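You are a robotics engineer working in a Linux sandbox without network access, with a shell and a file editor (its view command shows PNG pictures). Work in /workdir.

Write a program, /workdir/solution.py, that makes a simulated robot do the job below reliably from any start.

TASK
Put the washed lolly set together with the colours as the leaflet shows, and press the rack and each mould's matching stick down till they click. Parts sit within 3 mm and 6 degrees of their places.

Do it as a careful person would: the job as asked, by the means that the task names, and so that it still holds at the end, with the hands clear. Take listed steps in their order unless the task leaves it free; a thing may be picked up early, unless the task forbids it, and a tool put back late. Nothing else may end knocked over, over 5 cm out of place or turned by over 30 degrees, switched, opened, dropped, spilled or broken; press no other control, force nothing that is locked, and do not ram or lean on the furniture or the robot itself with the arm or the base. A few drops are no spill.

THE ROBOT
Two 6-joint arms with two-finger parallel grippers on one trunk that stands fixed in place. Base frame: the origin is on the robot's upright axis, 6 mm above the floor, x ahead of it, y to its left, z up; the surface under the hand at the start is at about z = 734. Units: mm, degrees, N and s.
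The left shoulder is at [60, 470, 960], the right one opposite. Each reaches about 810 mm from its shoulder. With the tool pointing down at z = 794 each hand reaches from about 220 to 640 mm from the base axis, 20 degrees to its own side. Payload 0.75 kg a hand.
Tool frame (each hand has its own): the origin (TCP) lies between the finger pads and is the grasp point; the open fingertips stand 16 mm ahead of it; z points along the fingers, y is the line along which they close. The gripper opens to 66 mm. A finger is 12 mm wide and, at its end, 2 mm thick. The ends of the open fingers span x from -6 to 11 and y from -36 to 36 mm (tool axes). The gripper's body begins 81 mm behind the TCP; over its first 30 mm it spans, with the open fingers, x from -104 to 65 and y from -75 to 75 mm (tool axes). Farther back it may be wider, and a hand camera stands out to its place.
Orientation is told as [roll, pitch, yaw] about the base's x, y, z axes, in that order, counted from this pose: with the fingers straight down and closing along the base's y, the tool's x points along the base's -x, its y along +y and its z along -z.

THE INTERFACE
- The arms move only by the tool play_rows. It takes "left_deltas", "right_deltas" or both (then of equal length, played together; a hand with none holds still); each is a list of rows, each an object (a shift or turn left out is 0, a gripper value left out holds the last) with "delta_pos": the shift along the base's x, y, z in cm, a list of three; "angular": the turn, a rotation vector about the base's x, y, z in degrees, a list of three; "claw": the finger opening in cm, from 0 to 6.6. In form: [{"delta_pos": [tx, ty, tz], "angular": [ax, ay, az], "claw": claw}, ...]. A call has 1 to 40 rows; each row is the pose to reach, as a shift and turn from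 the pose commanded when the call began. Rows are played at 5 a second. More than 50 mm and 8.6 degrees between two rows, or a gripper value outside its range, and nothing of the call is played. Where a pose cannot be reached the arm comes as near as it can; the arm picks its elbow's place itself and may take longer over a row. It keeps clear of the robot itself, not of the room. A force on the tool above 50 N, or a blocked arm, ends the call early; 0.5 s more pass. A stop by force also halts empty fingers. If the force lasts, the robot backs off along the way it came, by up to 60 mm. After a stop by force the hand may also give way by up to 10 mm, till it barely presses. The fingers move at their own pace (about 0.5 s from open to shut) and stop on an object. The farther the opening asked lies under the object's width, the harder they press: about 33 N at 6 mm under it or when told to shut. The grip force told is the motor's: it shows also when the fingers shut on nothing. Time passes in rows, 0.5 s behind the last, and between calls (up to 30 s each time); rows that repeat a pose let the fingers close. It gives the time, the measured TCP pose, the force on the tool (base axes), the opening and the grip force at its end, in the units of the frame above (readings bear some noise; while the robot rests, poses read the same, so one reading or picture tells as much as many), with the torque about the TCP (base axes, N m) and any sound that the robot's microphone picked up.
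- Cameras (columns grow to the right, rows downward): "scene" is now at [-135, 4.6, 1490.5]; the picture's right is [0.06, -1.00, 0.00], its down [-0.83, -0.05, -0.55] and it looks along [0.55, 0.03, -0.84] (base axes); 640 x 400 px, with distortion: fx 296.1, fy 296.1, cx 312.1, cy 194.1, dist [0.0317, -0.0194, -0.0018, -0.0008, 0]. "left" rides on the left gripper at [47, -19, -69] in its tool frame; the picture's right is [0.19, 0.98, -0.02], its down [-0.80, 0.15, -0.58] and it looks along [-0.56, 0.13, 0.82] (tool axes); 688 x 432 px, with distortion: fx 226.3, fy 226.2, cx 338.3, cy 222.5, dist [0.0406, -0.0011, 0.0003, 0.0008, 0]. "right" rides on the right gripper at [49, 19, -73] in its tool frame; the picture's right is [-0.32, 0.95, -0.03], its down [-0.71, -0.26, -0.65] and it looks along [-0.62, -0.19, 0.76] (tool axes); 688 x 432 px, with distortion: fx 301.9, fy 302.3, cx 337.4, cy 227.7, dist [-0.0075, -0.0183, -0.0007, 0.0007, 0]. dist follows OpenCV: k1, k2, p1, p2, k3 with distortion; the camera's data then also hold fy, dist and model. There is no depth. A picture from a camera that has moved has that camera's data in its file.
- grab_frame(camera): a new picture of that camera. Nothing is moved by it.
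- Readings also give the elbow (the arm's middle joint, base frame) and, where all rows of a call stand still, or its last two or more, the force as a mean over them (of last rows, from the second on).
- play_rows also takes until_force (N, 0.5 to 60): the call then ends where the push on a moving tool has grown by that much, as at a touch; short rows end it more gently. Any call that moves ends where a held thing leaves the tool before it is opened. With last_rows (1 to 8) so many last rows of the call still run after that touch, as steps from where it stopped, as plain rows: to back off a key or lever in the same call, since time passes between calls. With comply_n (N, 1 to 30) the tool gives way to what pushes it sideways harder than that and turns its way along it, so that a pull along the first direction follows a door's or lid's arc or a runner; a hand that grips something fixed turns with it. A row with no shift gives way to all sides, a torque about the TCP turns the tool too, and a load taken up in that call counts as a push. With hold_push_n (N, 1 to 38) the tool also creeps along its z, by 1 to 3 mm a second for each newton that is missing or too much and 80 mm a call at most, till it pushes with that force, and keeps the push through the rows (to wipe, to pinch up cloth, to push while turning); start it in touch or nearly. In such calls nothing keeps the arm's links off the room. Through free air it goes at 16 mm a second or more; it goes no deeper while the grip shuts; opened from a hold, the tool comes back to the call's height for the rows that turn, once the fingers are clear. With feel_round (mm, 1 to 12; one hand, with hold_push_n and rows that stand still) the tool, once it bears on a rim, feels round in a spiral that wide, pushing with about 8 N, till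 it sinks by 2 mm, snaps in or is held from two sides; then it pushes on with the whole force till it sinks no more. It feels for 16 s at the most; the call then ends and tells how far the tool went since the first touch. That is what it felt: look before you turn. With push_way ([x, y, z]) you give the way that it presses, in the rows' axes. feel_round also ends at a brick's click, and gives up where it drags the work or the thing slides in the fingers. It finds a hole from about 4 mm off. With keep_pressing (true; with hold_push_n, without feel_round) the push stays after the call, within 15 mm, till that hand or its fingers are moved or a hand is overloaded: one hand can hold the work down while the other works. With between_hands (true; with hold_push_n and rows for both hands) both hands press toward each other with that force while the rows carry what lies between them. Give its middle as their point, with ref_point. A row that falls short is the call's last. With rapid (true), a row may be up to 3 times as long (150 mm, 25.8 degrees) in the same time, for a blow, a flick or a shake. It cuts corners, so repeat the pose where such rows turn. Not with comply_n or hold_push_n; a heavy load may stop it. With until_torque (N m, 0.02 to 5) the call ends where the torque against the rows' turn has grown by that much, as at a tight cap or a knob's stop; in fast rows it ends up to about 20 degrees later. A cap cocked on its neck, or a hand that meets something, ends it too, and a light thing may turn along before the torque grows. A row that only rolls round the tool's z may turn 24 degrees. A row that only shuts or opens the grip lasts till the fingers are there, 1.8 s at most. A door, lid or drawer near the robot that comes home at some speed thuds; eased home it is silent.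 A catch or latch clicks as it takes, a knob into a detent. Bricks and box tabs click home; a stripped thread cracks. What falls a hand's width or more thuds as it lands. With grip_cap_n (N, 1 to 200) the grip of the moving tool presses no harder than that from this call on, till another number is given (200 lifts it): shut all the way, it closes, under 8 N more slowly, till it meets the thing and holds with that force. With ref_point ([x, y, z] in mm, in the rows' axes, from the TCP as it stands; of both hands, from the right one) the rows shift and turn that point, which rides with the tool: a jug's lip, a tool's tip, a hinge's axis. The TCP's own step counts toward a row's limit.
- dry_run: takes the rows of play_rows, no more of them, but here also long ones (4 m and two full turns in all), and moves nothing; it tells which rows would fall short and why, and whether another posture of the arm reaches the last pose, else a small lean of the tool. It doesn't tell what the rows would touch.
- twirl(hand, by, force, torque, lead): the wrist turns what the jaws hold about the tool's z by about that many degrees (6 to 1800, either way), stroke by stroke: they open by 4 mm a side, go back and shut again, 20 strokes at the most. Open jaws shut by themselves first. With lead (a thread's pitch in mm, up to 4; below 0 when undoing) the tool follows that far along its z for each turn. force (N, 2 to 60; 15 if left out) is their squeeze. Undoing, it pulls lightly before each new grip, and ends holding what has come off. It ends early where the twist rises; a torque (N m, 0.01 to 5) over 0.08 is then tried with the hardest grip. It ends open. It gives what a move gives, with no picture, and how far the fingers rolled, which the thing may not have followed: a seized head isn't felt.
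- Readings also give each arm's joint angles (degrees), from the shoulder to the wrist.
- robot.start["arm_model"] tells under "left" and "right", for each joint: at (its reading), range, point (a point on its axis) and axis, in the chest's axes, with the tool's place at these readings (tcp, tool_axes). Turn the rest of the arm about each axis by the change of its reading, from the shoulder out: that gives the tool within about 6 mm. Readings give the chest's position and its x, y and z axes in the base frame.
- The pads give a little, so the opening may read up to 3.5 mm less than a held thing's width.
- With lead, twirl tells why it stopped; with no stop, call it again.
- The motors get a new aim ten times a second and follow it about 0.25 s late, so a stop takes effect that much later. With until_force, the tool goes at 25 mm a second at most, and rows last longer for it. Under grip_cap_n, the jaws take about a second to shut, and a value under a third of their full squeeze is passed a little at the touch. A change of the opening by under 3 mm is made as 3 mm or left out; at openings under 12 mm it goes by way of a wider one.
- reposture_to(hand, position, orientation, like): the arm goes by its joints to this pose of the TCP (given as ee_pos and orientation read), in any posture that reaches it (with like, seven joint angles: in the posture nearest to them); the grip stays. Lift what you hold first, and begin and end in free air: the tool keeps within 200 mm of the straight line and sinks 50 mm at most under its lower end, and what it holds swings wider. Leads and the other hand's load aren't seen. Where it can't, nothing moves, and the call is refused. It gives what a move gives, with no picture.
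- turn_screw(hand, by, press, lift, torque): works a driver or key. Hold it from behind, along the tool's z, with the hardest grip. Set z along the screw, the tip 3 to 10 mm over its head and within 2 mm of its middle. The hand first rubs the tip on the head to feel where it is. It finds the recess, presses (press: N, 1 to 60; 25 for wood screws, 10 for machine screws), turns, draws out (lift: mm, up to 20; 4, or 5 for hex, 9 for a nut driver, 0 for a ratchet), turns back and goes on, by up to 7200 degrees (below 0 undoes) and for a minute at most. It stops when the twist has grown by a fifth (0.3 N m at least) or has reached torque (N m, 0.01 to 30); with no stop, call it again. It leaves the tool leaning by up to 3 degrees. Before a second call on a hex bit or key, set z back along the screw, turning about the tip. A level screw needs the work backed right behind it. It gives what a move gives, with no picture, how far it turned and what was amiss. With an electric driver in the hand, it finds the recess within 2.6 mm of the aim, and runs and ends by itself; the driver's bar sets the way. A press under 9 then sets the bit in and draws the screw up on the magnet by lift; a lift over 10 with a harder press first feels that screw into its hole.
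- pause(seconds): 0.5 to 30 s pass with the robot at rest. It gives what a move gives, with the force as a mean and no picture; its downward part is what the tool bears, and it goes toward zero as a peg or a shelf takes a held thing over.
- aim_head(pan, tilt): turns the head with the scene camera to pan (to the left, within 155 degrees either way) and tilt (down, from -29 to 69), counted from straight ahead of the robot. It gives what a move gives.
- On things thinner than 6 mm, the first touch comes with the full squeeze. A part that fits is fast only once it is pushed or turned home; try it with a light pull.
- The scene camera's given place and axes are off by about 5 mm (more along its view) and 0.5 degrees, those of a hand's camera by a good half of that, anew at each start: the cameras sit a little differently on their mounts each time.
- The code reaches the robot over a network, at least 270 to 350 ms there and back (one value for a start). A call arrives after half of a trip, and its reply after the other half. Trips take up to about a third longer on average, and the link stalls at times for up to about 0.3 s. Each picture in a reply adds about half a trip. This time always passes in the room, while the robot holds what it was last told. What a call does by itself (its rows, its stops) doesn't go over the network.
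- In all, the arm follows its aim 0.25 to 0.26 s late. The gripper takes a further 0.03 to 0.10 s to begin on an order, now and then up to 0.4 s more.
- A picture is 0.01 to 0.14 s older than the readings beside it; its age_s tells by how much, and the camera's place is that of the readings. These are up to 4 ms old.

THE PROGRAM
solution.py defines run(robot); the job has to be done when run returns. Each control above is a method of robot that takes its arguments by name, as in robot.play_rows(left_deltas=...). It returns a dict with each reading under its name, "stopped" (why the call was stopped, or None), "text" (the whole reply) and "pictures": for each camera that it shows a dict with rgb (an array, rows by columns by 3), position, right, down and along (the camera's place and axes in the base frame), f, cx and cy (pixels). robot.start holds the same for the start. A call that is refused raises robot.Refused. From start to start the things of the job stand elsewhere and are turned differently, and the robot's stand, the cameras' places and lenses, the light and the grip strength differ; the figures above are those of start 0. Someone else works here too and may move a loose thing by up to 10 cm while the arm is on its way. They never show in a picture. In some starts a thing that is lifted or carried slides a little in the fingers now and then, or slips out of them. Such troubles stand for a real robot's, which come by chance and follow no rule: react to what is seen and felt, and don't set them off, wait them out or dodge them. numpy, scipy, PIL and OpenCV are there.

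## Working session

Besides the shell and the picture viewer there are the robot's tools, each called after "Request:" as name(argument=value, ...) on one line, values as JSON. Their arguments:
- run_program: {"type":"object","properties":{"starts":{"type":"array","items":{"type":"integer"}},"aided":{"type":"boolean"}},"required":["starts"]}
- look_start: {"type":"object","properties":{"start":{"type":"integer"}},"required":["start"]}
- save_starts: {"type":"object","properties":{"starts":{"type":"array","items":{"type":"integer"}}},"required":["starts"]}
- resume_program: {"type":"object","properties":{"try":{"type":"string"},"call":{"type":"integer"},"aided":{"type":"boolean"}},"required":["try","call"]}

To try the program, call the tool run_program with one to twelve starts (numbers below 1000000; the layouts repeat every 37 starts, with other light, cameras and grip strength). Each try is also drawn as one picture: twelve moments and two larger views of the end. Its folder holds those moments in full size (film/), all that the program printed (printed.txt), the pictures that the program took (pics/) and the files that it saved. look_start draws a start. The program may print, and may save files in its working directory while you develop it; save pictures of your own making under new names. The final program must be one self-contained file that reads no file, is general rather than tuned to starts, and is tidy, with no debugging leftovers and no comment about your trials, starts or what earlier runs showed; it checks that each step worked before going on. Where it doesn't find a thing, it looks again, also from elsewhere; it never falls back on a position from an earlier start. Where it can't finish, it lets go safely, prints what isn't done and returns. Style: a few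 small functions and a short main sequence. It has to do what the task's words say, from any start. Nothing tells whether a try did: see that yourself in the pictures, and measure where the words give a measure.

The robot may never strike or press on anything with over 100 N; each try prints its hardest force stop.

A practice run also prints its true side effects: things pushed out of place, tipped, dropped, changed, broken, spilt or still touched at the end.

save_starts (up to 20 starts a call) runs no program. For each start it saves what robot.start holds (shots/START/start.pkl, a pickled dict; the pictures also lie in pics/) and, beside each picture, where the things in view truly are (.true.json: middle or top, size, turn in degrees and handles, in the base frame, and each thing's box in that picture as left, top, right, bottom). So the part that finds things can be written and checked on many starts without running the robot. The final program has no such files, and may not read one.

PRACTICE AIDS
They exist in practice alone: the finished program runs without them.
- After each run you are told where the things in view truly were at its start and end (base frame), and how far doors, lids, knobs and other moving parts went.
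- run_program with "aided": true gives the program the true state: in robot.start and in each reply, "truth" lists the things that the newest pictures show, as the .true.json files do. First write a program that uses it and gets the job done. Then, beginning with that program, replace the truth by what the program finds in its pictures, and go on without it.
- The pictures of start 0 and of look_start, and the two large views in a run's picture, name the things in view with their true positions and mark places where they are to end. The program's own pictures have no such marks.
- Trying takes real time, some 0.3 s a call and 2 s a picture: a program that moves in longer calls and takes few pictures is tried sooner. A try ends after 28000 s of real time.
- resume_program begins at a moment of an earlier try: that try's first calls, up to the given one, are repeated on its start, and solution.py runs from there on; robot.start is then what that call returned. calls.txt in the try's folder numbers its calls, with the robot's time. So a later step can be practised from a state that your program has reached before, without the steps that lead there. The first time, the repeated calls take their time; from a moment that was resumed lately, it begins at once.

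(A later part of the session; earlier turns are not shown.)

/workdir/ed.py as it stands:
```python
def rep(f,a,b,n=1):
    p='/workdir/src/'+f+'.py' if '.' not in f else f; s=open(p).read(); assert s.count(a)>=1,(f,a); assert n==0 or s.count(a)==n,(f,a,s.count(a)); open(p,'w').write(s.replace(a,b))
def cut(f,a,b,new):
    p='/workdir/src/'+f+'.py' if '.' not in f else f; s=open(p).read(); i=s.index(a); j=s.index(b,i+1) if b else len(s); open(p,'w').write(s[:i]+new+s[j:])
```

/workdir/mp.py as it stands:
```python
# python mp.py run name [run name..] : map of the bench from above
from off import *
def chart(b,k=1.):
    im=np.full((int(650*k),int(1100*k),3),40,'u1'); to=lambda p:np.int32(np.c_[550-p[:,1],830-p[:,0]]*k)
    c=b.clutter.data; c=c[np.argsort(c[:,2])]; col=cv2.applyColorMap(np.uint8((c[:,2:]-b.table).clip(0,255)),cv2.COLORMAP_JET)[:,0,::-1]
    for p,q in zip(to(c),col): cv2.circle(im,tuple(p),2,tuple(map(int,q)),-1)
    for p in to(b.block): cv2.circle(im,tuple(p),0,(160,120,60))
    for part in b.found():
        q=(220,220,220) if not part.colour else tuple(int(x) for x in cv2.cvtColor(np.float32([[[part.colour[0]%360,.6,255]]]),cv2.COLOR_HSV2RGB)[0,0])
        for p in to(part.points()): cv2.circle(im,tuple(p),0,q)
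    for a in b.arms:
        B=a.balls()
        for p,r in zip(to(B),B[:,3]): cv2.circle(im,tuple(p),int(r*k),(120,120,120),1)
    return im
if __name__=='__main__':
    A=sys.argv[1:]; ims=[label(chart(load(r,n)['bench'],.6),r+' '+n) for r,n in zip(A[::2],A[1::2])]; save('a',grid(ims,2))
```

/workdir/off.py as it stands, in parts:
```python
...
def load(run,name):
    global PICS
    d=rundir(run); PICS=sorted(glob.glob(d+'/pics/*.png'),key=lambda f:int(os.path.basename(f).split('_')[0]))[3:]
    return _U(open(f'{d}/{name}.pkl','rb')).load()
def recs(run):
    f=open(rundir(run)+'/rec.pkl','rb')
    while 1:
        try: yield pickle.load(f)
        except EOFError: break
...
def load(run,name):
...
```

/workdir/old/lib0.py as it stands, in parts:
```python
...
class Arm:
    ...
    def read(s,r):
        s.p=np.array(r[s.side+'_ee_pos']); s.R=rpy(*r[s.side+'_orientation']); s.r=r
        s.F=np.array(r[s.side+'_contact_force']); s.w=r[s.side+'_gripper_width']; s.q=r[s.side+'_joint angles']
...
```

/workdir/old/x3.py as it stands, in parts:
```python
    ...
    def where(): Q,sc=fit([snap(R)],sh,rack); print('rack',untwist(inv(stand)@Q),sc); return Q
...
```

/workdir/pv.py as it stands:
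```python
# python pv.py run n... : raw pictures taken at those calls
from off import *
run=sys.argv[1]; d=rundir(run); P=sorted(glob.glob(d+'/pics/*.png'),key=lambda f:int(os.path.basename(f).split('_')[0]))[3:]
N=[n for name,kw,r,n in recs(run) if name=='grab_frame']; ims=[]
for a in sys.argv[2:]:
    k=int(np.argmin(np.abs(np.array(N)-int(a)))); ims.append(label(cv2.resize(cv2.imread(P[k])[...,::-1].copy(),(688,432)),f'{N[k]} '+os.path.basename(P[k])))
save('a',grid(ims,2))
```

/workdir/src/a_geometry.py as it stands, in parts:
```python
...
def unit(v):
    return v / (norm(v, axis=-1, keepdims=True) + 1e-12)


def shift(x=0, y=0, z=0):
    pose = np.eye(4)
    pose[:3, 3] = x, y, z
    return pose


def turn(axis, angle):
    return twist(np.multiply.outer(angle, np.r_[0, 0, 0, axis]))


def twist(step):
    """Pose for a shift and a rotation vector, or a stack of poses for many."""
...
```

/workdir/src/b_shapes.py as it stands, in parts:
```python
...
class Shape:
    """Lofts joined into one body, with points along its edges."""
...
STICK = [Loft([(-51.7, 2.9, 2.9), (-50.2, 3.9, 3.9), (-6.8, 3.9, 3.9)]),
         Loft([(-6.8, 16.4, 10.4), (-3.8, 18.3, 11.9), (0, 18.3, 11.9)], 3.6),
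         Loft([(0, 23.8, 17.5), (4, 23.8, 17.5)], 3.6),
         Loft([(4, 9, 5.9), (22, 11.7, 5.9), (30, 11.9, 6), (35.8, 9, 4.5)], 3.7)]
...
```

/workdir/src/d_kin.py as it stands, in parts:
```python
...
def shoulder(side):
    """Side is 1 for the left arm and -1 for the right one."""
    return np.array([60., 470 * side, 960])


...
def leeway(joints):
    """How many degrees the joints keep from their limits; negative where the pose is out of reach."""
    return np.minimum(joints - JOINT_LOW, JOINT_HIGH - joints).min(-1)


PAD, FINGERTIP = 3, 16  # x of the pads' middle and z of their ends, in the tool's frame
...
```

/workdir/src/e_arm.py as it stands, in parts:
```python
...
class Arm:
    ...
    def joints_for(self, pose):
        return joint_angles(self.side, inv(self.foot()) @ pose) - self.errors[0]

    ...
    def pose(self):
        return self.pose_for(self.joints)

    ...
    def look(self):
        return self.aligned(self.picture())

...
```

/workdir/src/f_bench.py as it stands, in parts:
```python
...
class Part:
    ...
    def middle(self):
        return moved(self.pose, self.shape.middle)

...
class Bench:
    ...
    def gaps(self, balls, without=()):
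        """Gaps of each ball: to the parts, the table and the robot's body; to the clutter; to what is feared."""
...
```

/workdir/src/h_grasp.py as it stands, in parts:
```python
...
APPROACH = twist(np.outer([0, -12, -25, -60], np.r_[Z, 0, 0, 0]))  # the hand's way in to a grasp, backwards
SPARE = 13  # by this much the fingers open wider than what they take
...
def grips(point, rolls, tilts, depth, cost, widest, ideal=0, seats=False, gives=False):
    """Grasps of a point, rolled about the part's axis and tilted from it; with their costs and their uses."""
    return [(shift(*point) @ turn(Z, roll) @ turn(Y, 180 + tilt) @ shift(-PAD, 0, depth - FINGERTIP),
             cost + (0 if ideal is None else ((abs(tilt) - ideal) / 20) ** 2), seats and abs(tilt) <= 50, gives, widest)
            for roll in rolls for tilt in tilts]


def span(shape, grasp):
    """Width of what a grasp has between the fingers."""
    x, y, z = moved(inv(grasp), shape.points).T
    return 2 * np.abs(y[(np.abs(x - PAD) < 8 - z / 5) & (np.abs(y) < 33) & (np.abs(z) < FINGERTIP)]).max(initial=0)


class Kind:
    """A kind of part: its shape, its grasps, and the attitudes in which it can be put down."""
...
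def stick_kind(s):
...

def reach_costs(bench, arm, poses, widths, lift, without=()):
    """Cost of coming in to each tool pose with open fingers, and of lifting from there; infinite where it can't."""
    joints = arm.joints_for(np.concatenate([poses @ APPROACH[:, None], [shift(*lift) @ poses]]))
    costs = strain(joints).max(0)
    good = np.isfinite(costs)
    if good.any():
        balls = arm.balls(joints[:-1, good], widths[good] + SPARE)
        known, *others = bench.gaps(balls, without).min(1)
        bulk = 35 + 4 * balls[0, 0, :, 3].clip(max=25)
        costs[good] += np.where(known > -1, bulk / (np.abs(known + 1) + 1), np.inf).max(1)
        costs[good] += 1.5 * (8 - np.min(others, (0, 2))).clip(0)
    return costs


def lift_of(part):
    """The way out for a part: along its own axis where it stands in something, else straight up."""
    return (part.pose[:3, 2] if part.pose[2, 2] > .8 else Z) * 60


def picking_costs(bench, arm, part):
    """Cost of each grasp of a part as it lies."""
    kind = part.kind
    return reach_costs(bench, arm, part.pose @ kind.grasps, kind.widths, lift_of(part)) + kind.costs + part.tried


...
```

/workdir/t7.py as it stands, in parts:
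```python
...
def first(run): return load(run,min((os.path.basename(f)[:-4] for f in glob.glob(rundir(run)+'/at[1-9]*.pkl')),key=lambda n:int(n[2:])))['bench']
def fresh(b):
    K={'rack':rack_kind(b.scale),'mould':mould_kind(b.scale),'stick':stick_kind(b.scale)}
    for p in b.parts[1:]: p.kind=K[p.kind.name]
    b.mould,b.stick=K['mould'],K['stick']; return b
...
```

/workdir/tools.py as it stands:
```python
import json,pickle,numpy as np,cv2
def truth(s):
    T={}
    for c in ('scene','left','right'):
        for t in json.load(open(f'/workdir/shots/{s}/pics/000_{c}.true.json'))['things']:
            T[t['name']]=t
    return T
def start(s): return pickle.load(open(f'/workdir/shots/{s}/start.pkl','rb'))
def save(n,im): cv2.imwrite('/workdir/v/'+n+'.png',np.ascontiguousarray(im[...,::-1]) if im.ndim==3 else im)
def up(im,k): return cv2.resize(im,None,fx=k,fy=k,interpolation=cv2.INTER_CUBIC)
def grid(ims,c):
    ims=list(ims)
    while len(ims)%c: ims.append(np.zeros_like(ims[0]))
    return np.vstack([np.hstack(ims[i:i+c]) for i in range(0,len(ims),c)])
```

```bash
cd /workdir && cat > t12.py <<'E'
from off import *
b=load('034_58','at602')['bench']; p=[p for p in b.parts if p.name=='purple stick'][0]; a=b.arms[1]; k=p.kind
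print(p.pose, b.table, a.errors[0], b.block.min(0), b.block.max(0))
P=p.pose@k.grasps; J=a.joints_for(np.concatenate([P@APPROACH[:,None],[shift(*lift_of(p))@P]])); L=leeway(J)
balls=a.balls(J[:-1],k.widths+SPARE); G=b.gaps(balls).min((1,3))
o=np.argsort(-np.minimum(L[:4].min(0),G[0]*2+2))[:25]
for i in o: print(i,P[i,:3,2].round(2),P[i,:3,1].round(2),(k.grasps[i]@[PAD,0,16,1])[:3].round(),'w',round(k.widths[i]),'L',L[:,i].round(),'q',J[0,i].round(),'gaps',G[:,i].round(1))
for name,kw,r,n in recs('034_58'):
    print([(j['range']) for j in r['arm_model']['right']['joints']] if 'joints' in r['arm_model']['right'] else r['arm_model']['right']); break
E
python t12.py; python pv.py 034_58 572 574; cp v/a.png v/b.png; python mp.py 034_58 at602 034_58 at101; python -c "
import cv2,numpy as np
a=cv2.imread('v/a.png');b=cv2.imread('v/b.png');cv2.imwrite('v/a.png',np.vstack([a,b[:,:a.shape[1]]]))"
```

```text
[[ -0.93   0.13  -0.34 658.99]
 [  0.37   0.35  -0.86 -51.1 ]
 [  0.01  -0.93  -0.37 759.22]
 [  0.     0.     0.     1.  ]] 741.2089056765775 [ 0.71 -0.48  0.12 -1.35 -0.84  2.28] [ 379.62 -199.84  741.21] [593.4  -61.53 771.09]
1813 [ 0.39  0.56 -0.73] [-0.89  0.42 -0.15] [-1.  3. 13.] w 23 L [-2.  2.  5. 13.  5.] q [ 29.  71.  37.  32.  37. -60.] gaps [ -0.3  21.3 -23.5]
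1942 [ 0.63  0.27 -0.73] [-0.74  0.49 -0.46] [-2.  3. 13.] w 22 L [ 1.  4.  8. 11.  7.] q [ 37.  68.  44. -19.  29. -15.] gaps [-3.3 28.1 14.7]
859 [ 0.65  0.34 -0.68] [ 0.74 -0.49  0.46] [ -2.   3. -24.] w 8 L [-4.  0.  4.  0.  2.] q [ 37.  73.  33. -14.  30. 159.] gaps [-3.4 26.5 21. ]
2002 [ 0.65  0.34 -0.68] [-0.74  0.49 -0.46] [ -2.   3. -24.] w 8 L [-6. -1.  4. 10.  1.] q [ 37.  74.  29. -13.  32. -21.] gaps [ 4.4 26.5 20.3]
784 [ 0.63  0.27 -0.73] [ 0.74 -0.49  0.46] [-2.  3. 13.] w 22 L [ 2.  3.  1. -4.  8.] q [ 36.  67.  46. -20.  27. 165.] gaps [-4.8 28.3 15.3]
1987 [ 0.67  0.53 -0.51] [-0.74  0.49 -0.46] [ -3.   5. -43.] w 8 L [-4. -5. -7. -8.  2.] q [ 35.  73.  39.  15.  10. -49.] gaps [-4.8 22.2 14. ]
820 [ 0.65  0.34 -0.68] [ 0.74 -0.49  0.46] [ -3.   6. -30.] w 8 L [-8. -2.  2.  1. -1.] q [ 37.  77.  25. -13.  33. 158.] gaps [-3.6 23.9 21.2]
2024 [ 0.67  0.53 -0.51] [-0.74  0.49 -0.46] [ -2.   3. -47.] w 8 L [-4. -4. -7. -8.  3.] q [ 35.  73.  38.  13.  11. -47.] gaps [-2.  23.  15.8]
783 [ 0.58  0.12 -0.81] [ 0.74 -0.49  0.46] [-2.  3. 14.] w 22 L [-9. -3.  1.  0. -3.] q [ 38.  78.  20. -19.  52. 162.] gaps [-0.3 29.9 19.9]
1793 [ 0.39  0.56 -0.73] [-0.89  0.42 -0.15] [-1.  8. 16.] w 24 L [-3.  1.  5. 13.  4.] q [ 29.  71.  37.  32.  36. -61.] gaps [ -6.2  16.1 -17.6]
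743 [ 0.19  0.05 -0.98] [ 0.89 -0.42  0.15] [ -1.   4. -44.] w 8 L [-11. -11. -11. -11. -11.] q [ 37.  77.  11.  -3.  82. 150.] gaps [-1.  71.1 34.4]
741 [-0.04 -0.41 -0.91] [ 0.89 -0.42  0.15] [ -0.   3. -42.] w 8 L [-11. -11. -11. -11. -11.] q [ 40.  78.  11. -16. 109. 153.] gaps [-0.6  inf 57.1]
433 [-0.48 -0.01 -0.88] [ 0.87 -0.14 -0.47] [  3.   5. -24.] w 8 L [-11. -11. -11. -11. -11.] q [ 31.  79.  11.  17. 115. 131.] gaps [-1.2  inf 19.1]
472 [-0.48 -0.01 -0.88] [ 0.87 -0.14 -0.47] [  2.   3. -21.] w 8 L [-11. -11. -11. -11. -11.] q [ 31.  79.  11.  17. 115. 131.] gaps [-1.   inf 16.8]
450 [-0.43  0.25 -0.87] [ 0.87 -0.14 -0.47] [  3.   6. -38.] w 8 L [-11. -11. -11. -11. -11.] q [ 29.  79.  11.  27. 105. 132.] gaps [ -1.2   inf -11.4]
742 [ 0.08 -0.19 -0.98] [ 0.89 -0.42  0.15] [ -1.   3. -43.] w 8 L [-11. -11. -11. -11. -11.] q [ 39.  77.  11. -10.  96. 152.] gaps [-1.   inf 47.7]
705 [ 0.08 -0.19 -0.98] [ 0.89 -0.42  0.15] [ -1.   6. -36.] w 8 L [-11. -11. -11. -11. -11.] q [ 39.  77.  11. -10.  96. 152.] gaps [-1.4  inf 45.6]
1838 [ 0.29  0.28 -0.92] [-0.89  0.42 -0.15] [ -1.   7. -28.] w 8 L [-11. -11. -11. -11. -11.] q [ 34.  79.  11.   5.  68. -34.] gaps [10.5 48.3  9.4]
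1839 [ 0.19  0.05 -0.98] [-0.89  0.42 -0.15] [ -1.   7. -26.] w 8 L [-11. -11. -11. -11. -11.] q [ 37.  78.  11.  -3.  82. -30.] gaps [-2.2 66.9 28.3]
1840 [ 0.08 -0.19 -0.98] [-0.89  0.42 -0.15] [ -1.   6. -24.] w 8 L [-11. -11. -11. -11. -11.] q [ 38.  78.  11. -10.  95. -28.] gaps [-1.2  inf 42. ]
691 [ 0.29  0.28 -0.92] [ 0.89 -0.42  0.15] [ -1.   7. -28.] w 8 L [-11. -11. -11. -11. -11.] q [ 34.  79.  11.   5.  67. 145.] gaps [ 9.5 48.   8.5]
690 [ 0.19  0.05 -0.98] [ 0.89 -0.42  0.15] [ -1.   7. -26.] w 8 L [-11. -11. -11. -11. -11.] q [ 36.  78.  11.  -3.  82. 150.] gaps [-2.1 63.7 27.6]
689 [ 0.08 -0.19 -0.98] [ 0.89 -0.42  0.15] [ -1.   6. -24.] w 8 L [-11. -11. -11. -11. -11.] q [ 38.  78.  11. -10.  95. 152.] gaps [-1.9  inf 41.4]
728 [ 0.08 -0.19 -0.98] [ 0.89 -0.42  0.15] [ -1.   3. -21.] w 8 L [-11. -11. -11. -11. -11.] q [ 38.  78.  11. -10.  95. 152.] gaps [-2.2  inf 40.1]
1606 [-0.43  0.25 -0.87] [-0.87  0.14  0.47] [  3.   6. -38.] w 8 L [-11. -11. -11. -11. -11.] q [ 29.  79.  11.  28. 105. -47.] gaps [-0.8  inf -8.5]
{'at': [61.71, 25.05, 0.0, 56.12, 0.0, 99.59, 61.66], 'range': [[-175.0, 175.0], [-104.0, 70.0], [0.0, 0.0], [2.0, 178.0], [-175.0, 175.0], [-105.0, 126.0], [-175.0, 175.0]], 'point': [[60.0, -470.0, -48.1], [60.0, -470.0, 0.0], [60.0, -470.0, 0.0], [145.8, -310.6, 246.6], [239.4, -136.6, 277.3], [286.3, -49.6, 292.6], [285.6, -50.8, 187.9]], 'axis': [[0.0, 0.0, 1.0], [-0.8806, 0.4739, 0.0], [0.0, 0.0, 0.0], [-0.8806, 0.4739, 0.0], [0.4683, 0.8701, 0.1534], [-0.8806, 0.4739, 0.0], [-0.0062, -0.0117, -0.9999]], 'slides': [False, False, False, False, False, False, False], 'tcp': [285.1, -51.9, 92.9], 'tool_axes': [[-1.0, -0.0001, 0.0054], [-0.0002, 0.9999, -0.0117], [-0.0054, -0.0117, -0.9999]]}
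```

View /workdir/v/a.png

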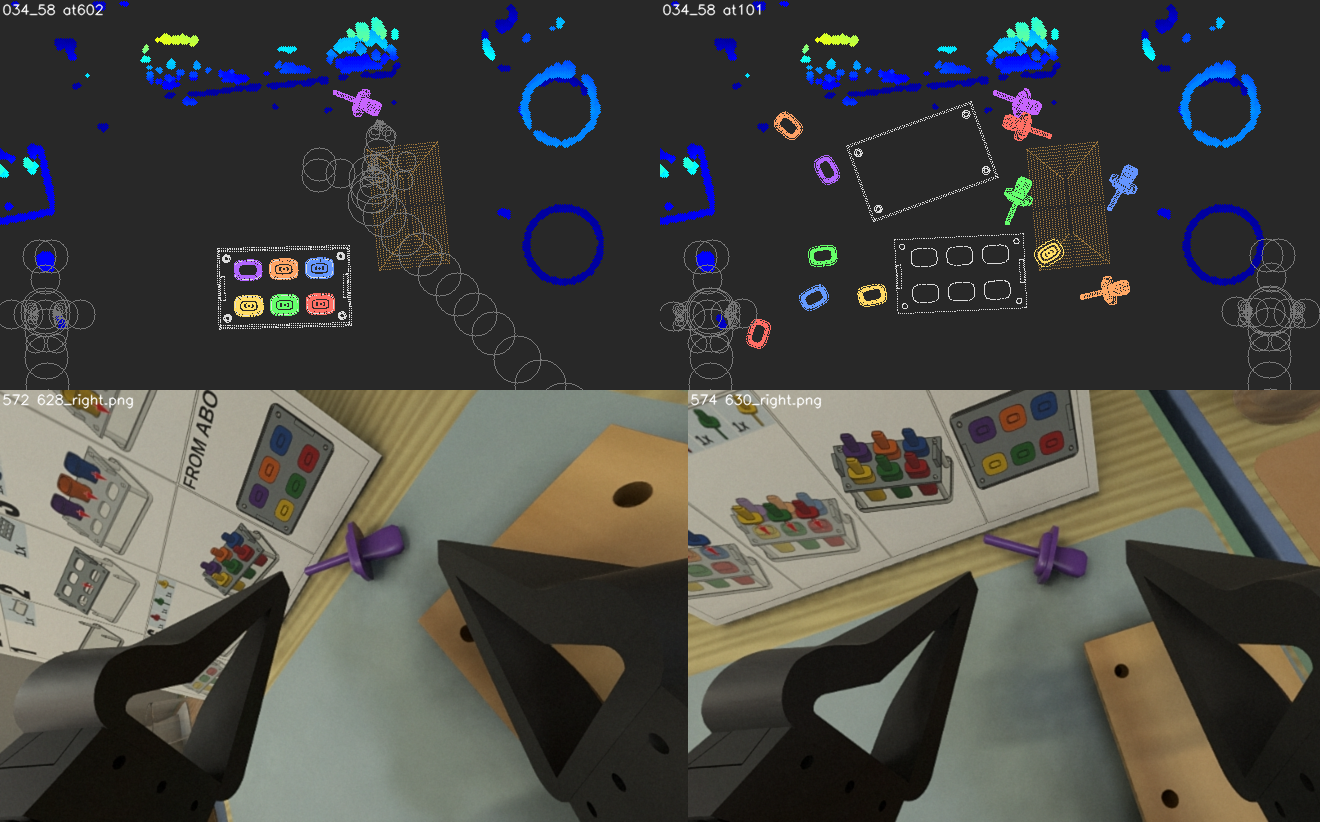

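```bash
cd /workdir && cat > t13.py <<'E'
from off import *
b=load('034_58','at602')['bench']; p=[p for p in b.parts if p.name=='purple stick'][0]; a=b.arms[1]; s=b.scale; P0=p.pose.copy()
def K(g): return Kind('stick',Shape(STICK,s),g)
F={'now':stick_kind(s),
 'end':K(grips((0,0,28*s),range(0,360,10),range(-90,91,10),4,4,28*s)),
 'fine':K(grips((0,0,14*s),range(0,360,10),range(-90,91,5),3.5,4,28*s)+grips((0,0,-23*s),range(0,360,10),range(-165,166,5),4,4,10,None)),
 'cap':K(grips((0,0,2*s),(0,180),range(-170,181,10),3,4,58,None)),
 'cap15':K(grips((0,0,2*s),(-15,0,15,165,180,195),range(-170,181,10),3,4,58,None)),
 'capr':K(grips((0,0,2*s),range(0,360,15),range(-170,181,10),3,4,58,None)),
 'rim':K([(turn(Z,r)@shift(0,20*s,2*s)@turn(X,-90)@turn(Z,f)@turn(Y,180+t)@shift(-PAD,0,7-FINGERTIP),4,0,0,58) for r in range(0,360,30) for f in (0,180) for t in range(-60,61,10)]),
 'skew':K([(shift(z=z*s)@turn(Z,r)@turn(X,k)@turn(Y,180+t)@shift(-PAD,0,5-FINGERTIP),4,0,0,58) for z in (-30,-42) for r in range(0,360,20) for k in (-25,25) for t in range(-165,166,15)]),
}
for n,k in F.items():
    p.kind=k; p.tried=0; c=picking_costs(b,a,p); print(n,len(k.grasps),round(c.min(),1),np.isfinite(c).sum(),k.widths[c.argmin()].round())
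b.parts=[p]; b.block=np.zeros((0,3)); b.clutter=cKDTree(np.array([[0,0,0.]])); b.feared=lambda pl:np.full(pl.shape[:-1],99.)
d=unit((P0[:3,3]-shoulder(-1))*(1,1,0)); h0=np.degrees(np.arctan2(-P0[1,2],-P0[0,2])-np.arctan2(d[1],d[0]))
print('heading now',h0)
for D in (700,720,735,750):
    print(D,'  ',*[f'{h:3d}' for h in range(0,181,15)])
    for n,k in F.items():
        o=[]; p.kind=k
        for h in range(0,181,15):
            p.pose=turn(Z,h-h0)@P0; p.pose[:3,3]=shoulder(-1)*(1,1,0)+d*D+Z*P0[2,3]
            c=picking_costs(b,a,p).min(); o.append('  -' if c>999 else f'{c:3.0f}')
        print(f'{n:6s}',*o,flush=True)
E
OMP_NUM_THREADS=1 python t13.py; python - <<'E'
import sys; sys.path.insert(0,'/workdir')
from tools import *
import glob,os
R=[]
for d in glob.glob('/workdir/shots/*'):
    s=int(os.path.basename(d))
    T=truth(s); T=T.values() if isinstance(T,dict) else T
    for t in T:
        if 'lolly' in t['name'] and ('stick' in t['name'] or 'mould' in t['name']):
            m=np.array(t['middle']); R.append((round(np.hypot(m[0]-60,470-abs(m[1]))),s,t['name'].split()[-1]))
print(sorted(R)[::-1][:30])
E
```

```text
now 2284 inf 0 12.0
end 684 inf 0 12.0
fine 2784 67.6 1 23.0
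cap 72 inf 0 35.0
cap15 216 inf 0 39.0
capr 864 inf 0 35.0
rim 312 inf 0 4.0
skew 1276 inf 0 24.0
heading now 33.26772604841343
700      0  15  30  45  60  75  90 105 120 135 150 165 180
now     19  20  13  14  11   9  10  10   8   9  11  12  14
end     34  29  29   -   -   -   -   -   -   -   -   -   -
fine    19  18  17  15  13  12  12  12  12  12  12  12  12
cap      -   -   -   -   -   -   -   -   -   -   -   -   -
cap15    -   -   -   -   -   -   -   -   -   -   -   -   -
capr    13  13  14  15   -   -   -   -   -   -  15  13  13
rim      -   -  15  13  13  14  14  15   -   -   -   -   -
skew    18  17  17  16  13  13  12  12  11  11  11  11  11
720      0  15  30  45  60  75  90 105 120 135 150 165 180
now     35  35  33  22  14  13  11   9  11  10  12  14  15
end     33  29  32   -   -   -   -   -   -   -   -   -   -
fine    26  23  23  19  16  14  14  13  13  13  12  12  13
cap      -   -   -   -   -   -   -   -   -   -   -   -   -
cap15    -   -   -   -   -   -   -   -   -   -   -   -   -
capr    15  14  15   -   -   -   -   -   -   -  20  15   -
rim      -   -   -  15  14  14  15  18   -   -   -   -   -
skew     -   -   -  20  17  16  13  13  12  12  12  12  12
735      0  15  30  45  60  75  90 105 120 135 150 165 180
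now     36  38  37  71   -   -  14  13  12  13  13  16  17
end     33  30   -   -   -   -   -   -   -   -   -   -   -
fine    28  26  29  64   -  21  16  16  14  14  14  13  14
cap      -   -   -   -   -   -   -   -   -   -   -   -   -
cap15    -   -   -   -   -   -   -   -   -   -   -   -   -
capr    20  19  19   -   -   -   -   -   -   -   -  24   -
rim      -   -   -  20  16  17  16   -   -   -   -   -   -
skew     -   -   -   -   -   -  16  17  13  12  12  12  12
750      0  15  30  45  60  75  90 105 120 135 150 165 180
now      -   -   -   -   -   -   -  31  17  16  15  17  20
end      -  34   -   -   -   -   -   -   -   -   -   -   -
fine    47   -   -   -   -   -   -  24  20  17  16  15  16
cap      -   -   -   -   -   -   -   -   -   -   -   -   -
cap15    -   -   -   -   -   -   -   -   -   -   -   -   -
capr     -   -   -   -   -   -   -   -   -   -   -   -   -
rim      -   -   -   -  19   -  19   -   -   -   -   -   -
skew     -   -   -   -   -   -   -  18  15  14  13  13  14Traceback (most recent call last):
  File "<stdin>", line 10, in <module>
KeyError: 'middle'
```

```bash
cd /workdir && cp -r src old/src_v8 && cat > e5.py <<'E'
from ed import *
rep('h_grasp','def reach_costs(bench, arm, poses, widths, lift, without=()):','def reach_costs(bench, arm, poses, widths, lift, without=(), graze=1):')
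rep('h_grasp','''        bulk = 35 + 4 * balls[0, 0, :, 3].clip(max=25)
        costs[good] += np.where(known > -1, bulk / (np.abs(known + 1) + 1), np.inf).max(1)
''','''        bulk, closeness = 35 + 4 * balls[0, 0, :, 3].clip(max=25), np.maximum(1 / (known.clip(-1) + 2), -known)
        costs[good] += np.where(known > -graze, bulk * closeness, np.inf).max(1)
''')
rep('h_grasp','''    """Cost of each grasp of a part as it lies."""
    kind = part.kind
    return reach_costs(bench, arm, part.pose @ kind.grasps, kind.widths, lift_of(part)) + kind.costs + part.tried''','''    """Cost of each grasp of a part as it lies; as a last resort a finger may graze something."""
    costs = reach_costs(bench, arm, part.pose @ part.kind.grasps, part.kind.widths, lift_of(part), graze=5)
    return costs + part.kind.costs + part.tried''')
E
python e5.py; python - <<'E' > L.txt
import glob
B={}
for f in sorted(glob.glob('runs/*/look.pkl')):
    r=f.split('/')[1]; n,s=r.split('_start')
    if int(n)>=29: B[int(s)%37]=f'{n}_{s}'
print(*[B[k] for k in sorted(B)])
E
wc -w L.txt; cat > t14.py <<'E'
from t7 import *
E=[]
for run in open('L.txt').read().split():
    b=first(run); E+=[np.r_[a.errors[0],b.table] for a in b.arms]
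E=np.array(E); print(E.mean(0),E.std(0),E.min(0),E.max(0))
runs=open('L.txt').read().split()[int(sys.argv[1])::2]
for run in runs:
    b=fresh(first(run)); parts=b.parts; rng=np.random.default_rng(0); t0=b.table; blk=b.block.copy(); cl=b.clutter.data.copy()
    for p in parts[2:]:
        if p.pose is None: continue
        b.parts=[p]; P0=p.pose.copy(); a=min(b.arms,key=lambda a:norm(shoulder(a.side)-p.middle())); e0=a.errors.copy()
        b.table,b.block,b.clutter=t0,blk,cKDTree(cl)
        c0=picking_costs(b,a,p).min()
        if c0<24: continue
        o=[]
        for k in range(12):
            e=E[rng.integers(len(E))]; a.errors[0]=e[:6]; dz=e[6]-t0
            b.table,b.block,b.clutter,p.pose=t0+dz,blk+dz*Z,cKDTree(cl+dz*Z),shift(z=dz)@P0
            o.append(picking_costs(b,a,p).min())
        a.errors=e0; print(run,p.name,p.middle()[:2].round(),round(norm((shoulder(a.side)-p.middle())[:2])),f'{c0:.0f}',np.sort(o).round()[[0,6,9,10,11]],flush=True)
E
export OMP_NUM_THREADS=1; python t14.py 0 > o1.txt & OMP_NUM_THREADS=1 python t14.py 1 > o2.txt; wait; cat o1.txt; tail -n +2 o2.txt
```

```text
37 L.txt
[  0.14   0.01  -0.05  -0.44  -0.1   -0.09 739.1 ] [0.79 0.27 0.3  2.27 1.23 2.19 5.98] [ -1.65  -0.63  -0.91  -6.63  -3.04  -5.04 729.56] [  1.58   0.54   0.62   6.67   2.95   4.47 748.7 ]
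033_39 red stick [567.  44.] 662 28 [26. 28. 28. 28. 29.]
033_41 yellow mould [738. 256.] 711 27 [27. 28. 29. 29. 30.]
034_45 green stick [ 691. -105.] 729 27 [27. 33. 34. 35. 35.]
032_49 orange stick [ 574. -177.] 592 30 [30. 30. 30. 30. 30.]
032_49 green stick [633. -64.] 702 72 [70. 71. 72. 73. 73.]
033_63 red stick [ 533. -302.] 502 44 [44. 44. 45. 46. 46.]
034_44 yellow mould [659. 141.] 684 27 [27. 28. 28. 28. 28.]
032_50 orange stick [ 583. -221.] 579 28 [27. 29. 29. 30. 30.]
032_50 purple stick [ 554. -289.] 526 42 [42. 42. 42. 42. 42.]
034_56 purple mould [714. 299.] 676 29 [29. 29. 29. 29. 29.]
034_58 purple stick [659. -52.] 730 inf [inf inf inf inf inf]
030_31 purple stick [ 634. -217.] 627 40 [39. 40. 41. 41. 41.]
034_72 green stick [ 575. -191.] 586 38 [38. 39. 39. 40. 40.]
```

```bash
cd /workdir && cat > t15.py <<'E'
from off import *
b=load('034_58','at602')['bench']; p=[p for p in b.parts if p.name=='purple stick'][0]; a=b.arms[1]; s=b.scale; P0=p.pose.copy()
b.parts=[p]; rng=np.random.default_rng(0); t0=b.table; blk=b.block.copy()
for dz in (0,-11):
  b.table,b.block,p.pose=t0+dz,blk+dz*Z,shift(z=dz)@P0
  for name,zr in (('blade',(-48,-16)),('cap',(0,4)),('handle',(12,22)),('end',(22,33))):
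    N=150000; z=rng.uniform(*zr,N); r=rng.uniform(0,360,N); k=rng.uniform(-30,30,N)*(rng.random(N)<.6); t=rng.uniform(-170,170,N); d=rng.uniform(-2,5,N)
    G=twist(np.outer(z*s,[0,0,1,0,0,0]))@turn(Z,r)@turn(X,k)@turn(Y,180+t)@twist(np.outer(d,[0,0,1,0,0,0])+[-PAD,0,-16,0,0,0])
    L=leeway(a.joints_for(p.pose@G@APPROACH[::3,None])).min(0); i=np.flatnonzero(L>-1)
    W=np.array([span(p.shape,g) for g in G[i]]); ok=(W>5)&(W<55); i=i[ok]; W=W[ok]
    J=a.joints_for(p.pose@G[i]@APPROACH[:,None]); B=a.balls(J,W+SPARE); g=b.gaps(B); K=g[0].min((0,2)); w=g[0].min(0).argmin(1)
    for sk in (0,1):
      for j in [j for j in np.argsort(-K) if (k[i[j]]!=0)==sk][:3]:
        n=i[j]; print(dz,name,f'z{z[n]:.0f} r{r[n]:.0f} k{k[n]:.0f} t{t[n]:.0f} d{d[n]:.1f} w{W[j]:.0f} L{L[n]:.1f} gap {K[j]:.1f} ball r{B[0,j,w[j],3]:.0f}',g[1:,:,j].min((1,2)).round(),(p.pose@G[n])[:3,2].round(2),J[0,j].round())
E
OMP_NUM_THREADS=1 python t15.py
```

```text
0 blade z-18 r289 k0 t66 d-1.0 w36 L-0.6 gap 2.2 ball r18 [25. -2.] [ 0.53  0.54 -0.65] [ 32.  69.  41.  26.  24. -57.]
0 blade z-20 r290 k-0 t64 d-1.0 w25 L-0.6 gap 0.7 ball r18 [26. -1.] [ 0.54  0.56 -0.63] [ 32.  69.  42.  29.  22. -60.]
0 blade z-18 r292 k-0 t65 d-0.9 w34 L0.3 gap -0.4 ball r18 [24.  1.] [ 0.57  0.53 -0.63] [ 33.  68.  44.  24.  20. -56.]
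0 blade z-19 r292 k-0 t66 d-1.8 w27 L0.3 gap 1.2 ball r18 [26.  2.] [ 0.57  0.52 -0.64] [ 33.  68.  43.  22.  20. -54.]
0 blade z-24 r131 k-22 t-71 d-1.2 w34 L-0.8 gap -0.9 ball r25 [23. 20.] [ 0.7   0.34 -0.63] [ 38.  69.  42. -28.  22. 149.]
0 blade z-25 r121 k-11 t-69 d-1.3 w9 L-0.6 gap -1.2 ball r29 [28. 19.] [ 0.62  0.43 -0.65] [ 35.  69.  41.  -1.  21. 135.]
0 cap z2 r287 k0 t73 d-1.3 w49 L-0.4 gap 5.5 ball r11 [21. -8.] [ 0.47  0.48 -0.74] [ 32.  69.  39.  18.  33. -48.]
0 cap z2 r287 k-0 t72 d-1.7 w49 L0.5 gap 4.4 ball r11 [22. -7.] [ 0.49  0.48 -0.73] [ 32.  68.  41.  18.  30. -49.]
0 cap z1 r288 k0 t73 d-0.4 w49 L-0.0 gap 3.6 ball r11 [21. -5.] [ 0.5   0.47 -0.73] [ 32.  69.  40.  16.  30. -47.]
0 cap z4 r289 k-27 t77 d0.2 w45 L-0.7 gap 6.4 ball r1 [22.  9.] [ 0.56  0.33 -0.76] [35. 69. 38. -5. 33. -0.]
0 cap z1 r279 k-13 t69 d-1.7 w48 L-0.4 gap 6.4 ball r18 [ 20. -16.] [ 0.45  0.54 -0.71] [ 30.  69.  40.  28.  32. -44.]
0 cap z1 r282 k-26 t71 d-1.1 w41 L0.9 gap 6.2 ball r1 [23.  4.] [ 0.53  0.44 -0.72] [ 33.  68.  42.  10.  28. -15.]
0 handle z13 r281 k0 t71 d-2.0 w22 L-0.6 gap 5.9 ball r2 [ 24. -25.] [ 0.39  0.54 -0.74] [ 29.  69.  39.  29.  37. -58.]
0 handle z16 r285 k0 t76 d-0.7 w23 L0.1 gap 5.6 ball r1 [ 24. -11.] [ 0.44  0.45 -0.78] [ 31.  68.  39.  16.  36. -47.]
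0 handle z15 r287 k0 t76 d-1.0 w23 L1.2 gap 5.3 ball r1 [24. -8.] [ 0.47  0.43 -0.77] [ 32.  67.  42.  13.  33. -45.]
0 handle z13 r284 k-11 t74 d-0.4 w50 L1.0 gap 6.0 ball r9 [21. -6.] [ 0.48  0.45 -0.75] [ 32.  67.  42.  15.  32. -35.]
0 handle z13 r280 k-13 t72 d-0.7 w50 L0.9 gap 5.6 ball r18 [ 19. -15.] [ 0.45  0.5  -0.74] [ 30.  68.  42.  24.  32. -40.]
0 handle z18 r278 k-21 t73 d2.6 w55 L-0.1 gap 5.3 ball r18 [ 12. -16.] [ 0.44  0.48 -0.76] [ 30.  69.  40.  21.  34. -31.]
0 end z24 r101 k0 t-76 d-2.0 w24 L0.7 gap 4.8 ball r1 [ 16. -22.] [ 0.38  0.48 -0.79] [ 29.  68.  41.  23.  38. 127.]
0 end z22 r279 k0 t73 d-0.7 w24 L-0.7 gap 4.5 ball r18 [ 16. -28.] [ 0.37  0.53 -0.76] [ 28.  69.  39.  29.  39. -58.]
0 end z28 r96 k-0 t-69 d-1.6 w23 L0.6 gap 4.1 ball r1 [ 10. -19.] [ 0.34  0.6  -0.73] [ 26.  68.  44.  41.  38. 111.]
0 end z22 r106 k17 t-83 d-0.2 w27 L-0.9 gap 4.9 ball r1 [14. -5.] [ 0.45  0.32 -0.83] [ 33.  69.  36.   3.  41. 162.]
0 end z22 r286 k-20 t81 d0.2 w28 L-0.4 gap 4.7 ball r1 [12. -3.] [ 0.48  0.34 -0.81] [ 33.  69.  38.   2.  38. -15.]
0 end z29 r275 k-21 t74 d-1.7 w27 L0.3 gap 4.4 ball r1 [  3. -18.] [ 0.37  0.49 -0.79] [ 29.  68.  40.  24.  39. -32.]
-11 blade z-21 r313 k0 t62 d-0.7 w29 L-0.7 gap -15.8 ball r18 [19. 37.] [ 0.8   0.41 -0.43] [  38.   69.   53. -118.   13.   79.]
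-11 blade z-21 r312 k-0 t65 d-0.5 w23 L-0.9 gap -16.5 ball r18 [20. 38.] [ 0.8   0.37 -0.47] [ 39.  69.  50. -92.  14.  54.]
-11 blade z-16 r133 k0 t-63 d0.6 w41 L-0.3 gap -26.1 ball r29 [19. 36.] [ 0.8   0.4  -0.44] [  38.   69.   55. -121.   13.  -98.]
-11 blade z-16 r299 k7 t57 d1.6 w49 L-0.3 gap -10.5 ball r18 [21.  5.] [ 0.6   0.61 -0.52] [  32.   69.   50.   77.   12. -118.]
-11 blade z-21 r314 k4 t65 d-0.9 w31 L-0.6 gap -14.6 ball r18 [19. 39.] [ 0.8   0.38 -0.47] [ 39.  69.  51. -96.  13.  53.]
-11 blade z-22 r306 k-10 t63 d-1.6 w14 L-0.3 gap -15.2 ball r18 [21. 31.] [ 0.79  0.4  -0.46] [  38.   69.   52. -104.   12.   76.]
-11 cap z3 r286 k0 t68 d-1.6 w49 L0.2 gap 1.0 ball r18 [17. -9.] [ 0.49  0.53 -0.69] [ 31.  68.  45.  30.  26. -61.]
-11 cap z3 r290 k0 t72 d0.2 w49 L-0.6 gap 1.0 ball r11 [17. -3.] [ 0.52  0.45 -0.72] [ 33.  69.  42.  14.  27. -45.]
-11 cap z1 r287 k-0 t68 d-1.3 w49 L0.1 gap 0.6 ball r18 [16. -7.] [ 0.5   0.54 -0.68] [ 31.  68.  44.  30.  25. -61.]
-11 cap z2 r289 k-19 t76 d-1.8 w46 L-0.8 gap 6.2 ball r1 [19.  6.] [ 0.56  0.36 -0.74] [ 35.  69.  40.  -2.  29. -11.]
-11 cap z4 r286 k-14 t71 d-1.9 w48 L0.7 gap 4.6 ball r18 [18. -2.] [ 0.53  0.46 -0.71] [ 32.  68.  45.  14.  25. -32.]
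-11 cap z1 r291 k-8 t74 d-1.9 w49 L0.2 gap 4.1 ball r11 [19.  4.] [ 0.56  0.41 -0.72] [ 34.  68.  43.   4.  25. -28.]
-11 handle z18 r287 k-0 t76 d-1.6 w23 L0.4 gap 4.9 ball r1 [15. -9.] [ 0.47  0.43 -0.77] [ 32.  68.  43.  14.  31. -46.]
-11 handle z17 r291 k0 t80 d-0.2 w23 L-0.8 gap 3.0 ball r1 [17. -0.] [ 0.51  0.35 -0.79] [ 34.  69.  40.   1.  34. -34.]
-11 handle z16 r290 k0 t74 d-0.8 w23 L1.5 gap 2.9 ball r11 [16. -4.] [ 0.51  0.43 -0.74] [ 32.  67.  46.  13.  26. -45.]
-11 handle z13 r283 k-28 t74 d-1.9 w54 L0.9 gap 6.7 ball r1 [3. 4.] [ 0.52  0.41 -0.75] [ 33.  68.  44.   8.  28. -12.]
-11 handle z17 r281 k-21 t73 d-1.7 w53 L0.8 gap 6.5 ball r1 [ 5. -6.] [ 0.48  0.45 -0.76] [ 31.  68.  44.  17.  30. -26.]
-11 handle z12 r292 k-23 t79 d-1.0 w54 L-0.2 gap 5.5 ball r1 [10. 12.] [ 0.59  0.3  -0.75] [ 36.  69.  42. -11.  30.   1.]
-11 end z25 r100 k0 t-72 d-1.5 w24 L-0.2 gap 4.1 ball r1 [  6. -28.] [ 0.37  0.53 -0.76] [ 28.  69.  43.  32.  35. 118.]
-11 end z28 r99 k-0 t-71 d-1.8 w24 L0.4 gap 3.5 ball r1 [  3. -25.] [ 0.37  0.55 -0.75] [ 27.  68.  45.  36.  34. 114.]
-11 end z22 r100 k0 t-73 d-1.4 w24 L-0.5 gap 2.7 ball r29 [  8. -27.] [ 0.38  0.53 -0.76] [ 28.  69.  42.  30.  36. 120.]
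-11 end z24 r276 k-19 t73 d0.2 w26 L-0.8 gap 5.5 ball r1 [  0. -17.] [ 0.4   0.5  -0.77] [ 29.  69.  41.  25.  35. -35.]
-11 end z31 r281 k-22 t77 d-1.5 w27 L1.0 gap 4.6 ball r1 [ 1. -9.] [ 0.44  0.4  -0.8 ] [ 31.  67.  44.  13.  34. -22.]
-11 end z23 r278 k-29 t72 d-1.1 w28 L1.8 gap 4.0 ball r18 [ 2. -7.] [ 0.48  0.45 -0.75] [ 31.  67.  47.  18.  28. -20.]
```

```bash
cd /workdir && ls && wc -l src/*
```

```text
L.txt
R0.pkl
R1.pkl
a.txt
b.sh
b.txt
cj.py
dev.py
e1.py
e2.py
e3.py
e4.py
e5.py
e6.py
ed.py
f.sh
lg.py
mem.txt
mp.py
o1.txt
o2.txt
off.py
old
pb.py
pics
plot.py
ps.py
ps2.py
pv.py
pz.py
runs
shots
solution.py
src
start0
sv.py
t1.py
t10.py
t11.py
t12.py
t13.py
t14.py
t15.py
t16.py
t17.py
t18.py
t19.py
t2.py
t20.py
t21.py
t22.py
t23.py
t24.py
t25.py
t26.py
t27.py
t28.py
t29.py
t3.py
t30.py
t31.py
t32.py
t33.py
t4.py
t5.py
t6.py
t7.py
t8.py
t9.py
te.py
tools.py
v
   85 src/a_geometry.py
  120 src/b_shapes.py
  350 src/c_vision.py
   91 src/d_kin.py
  189 src/e_arm.py
  299 src/f_bench.py
  190 src/g_find.py
  244 src/h_grasp.py
  252 src/i_build.py
   94 src/z_main.py
 1914 total
```

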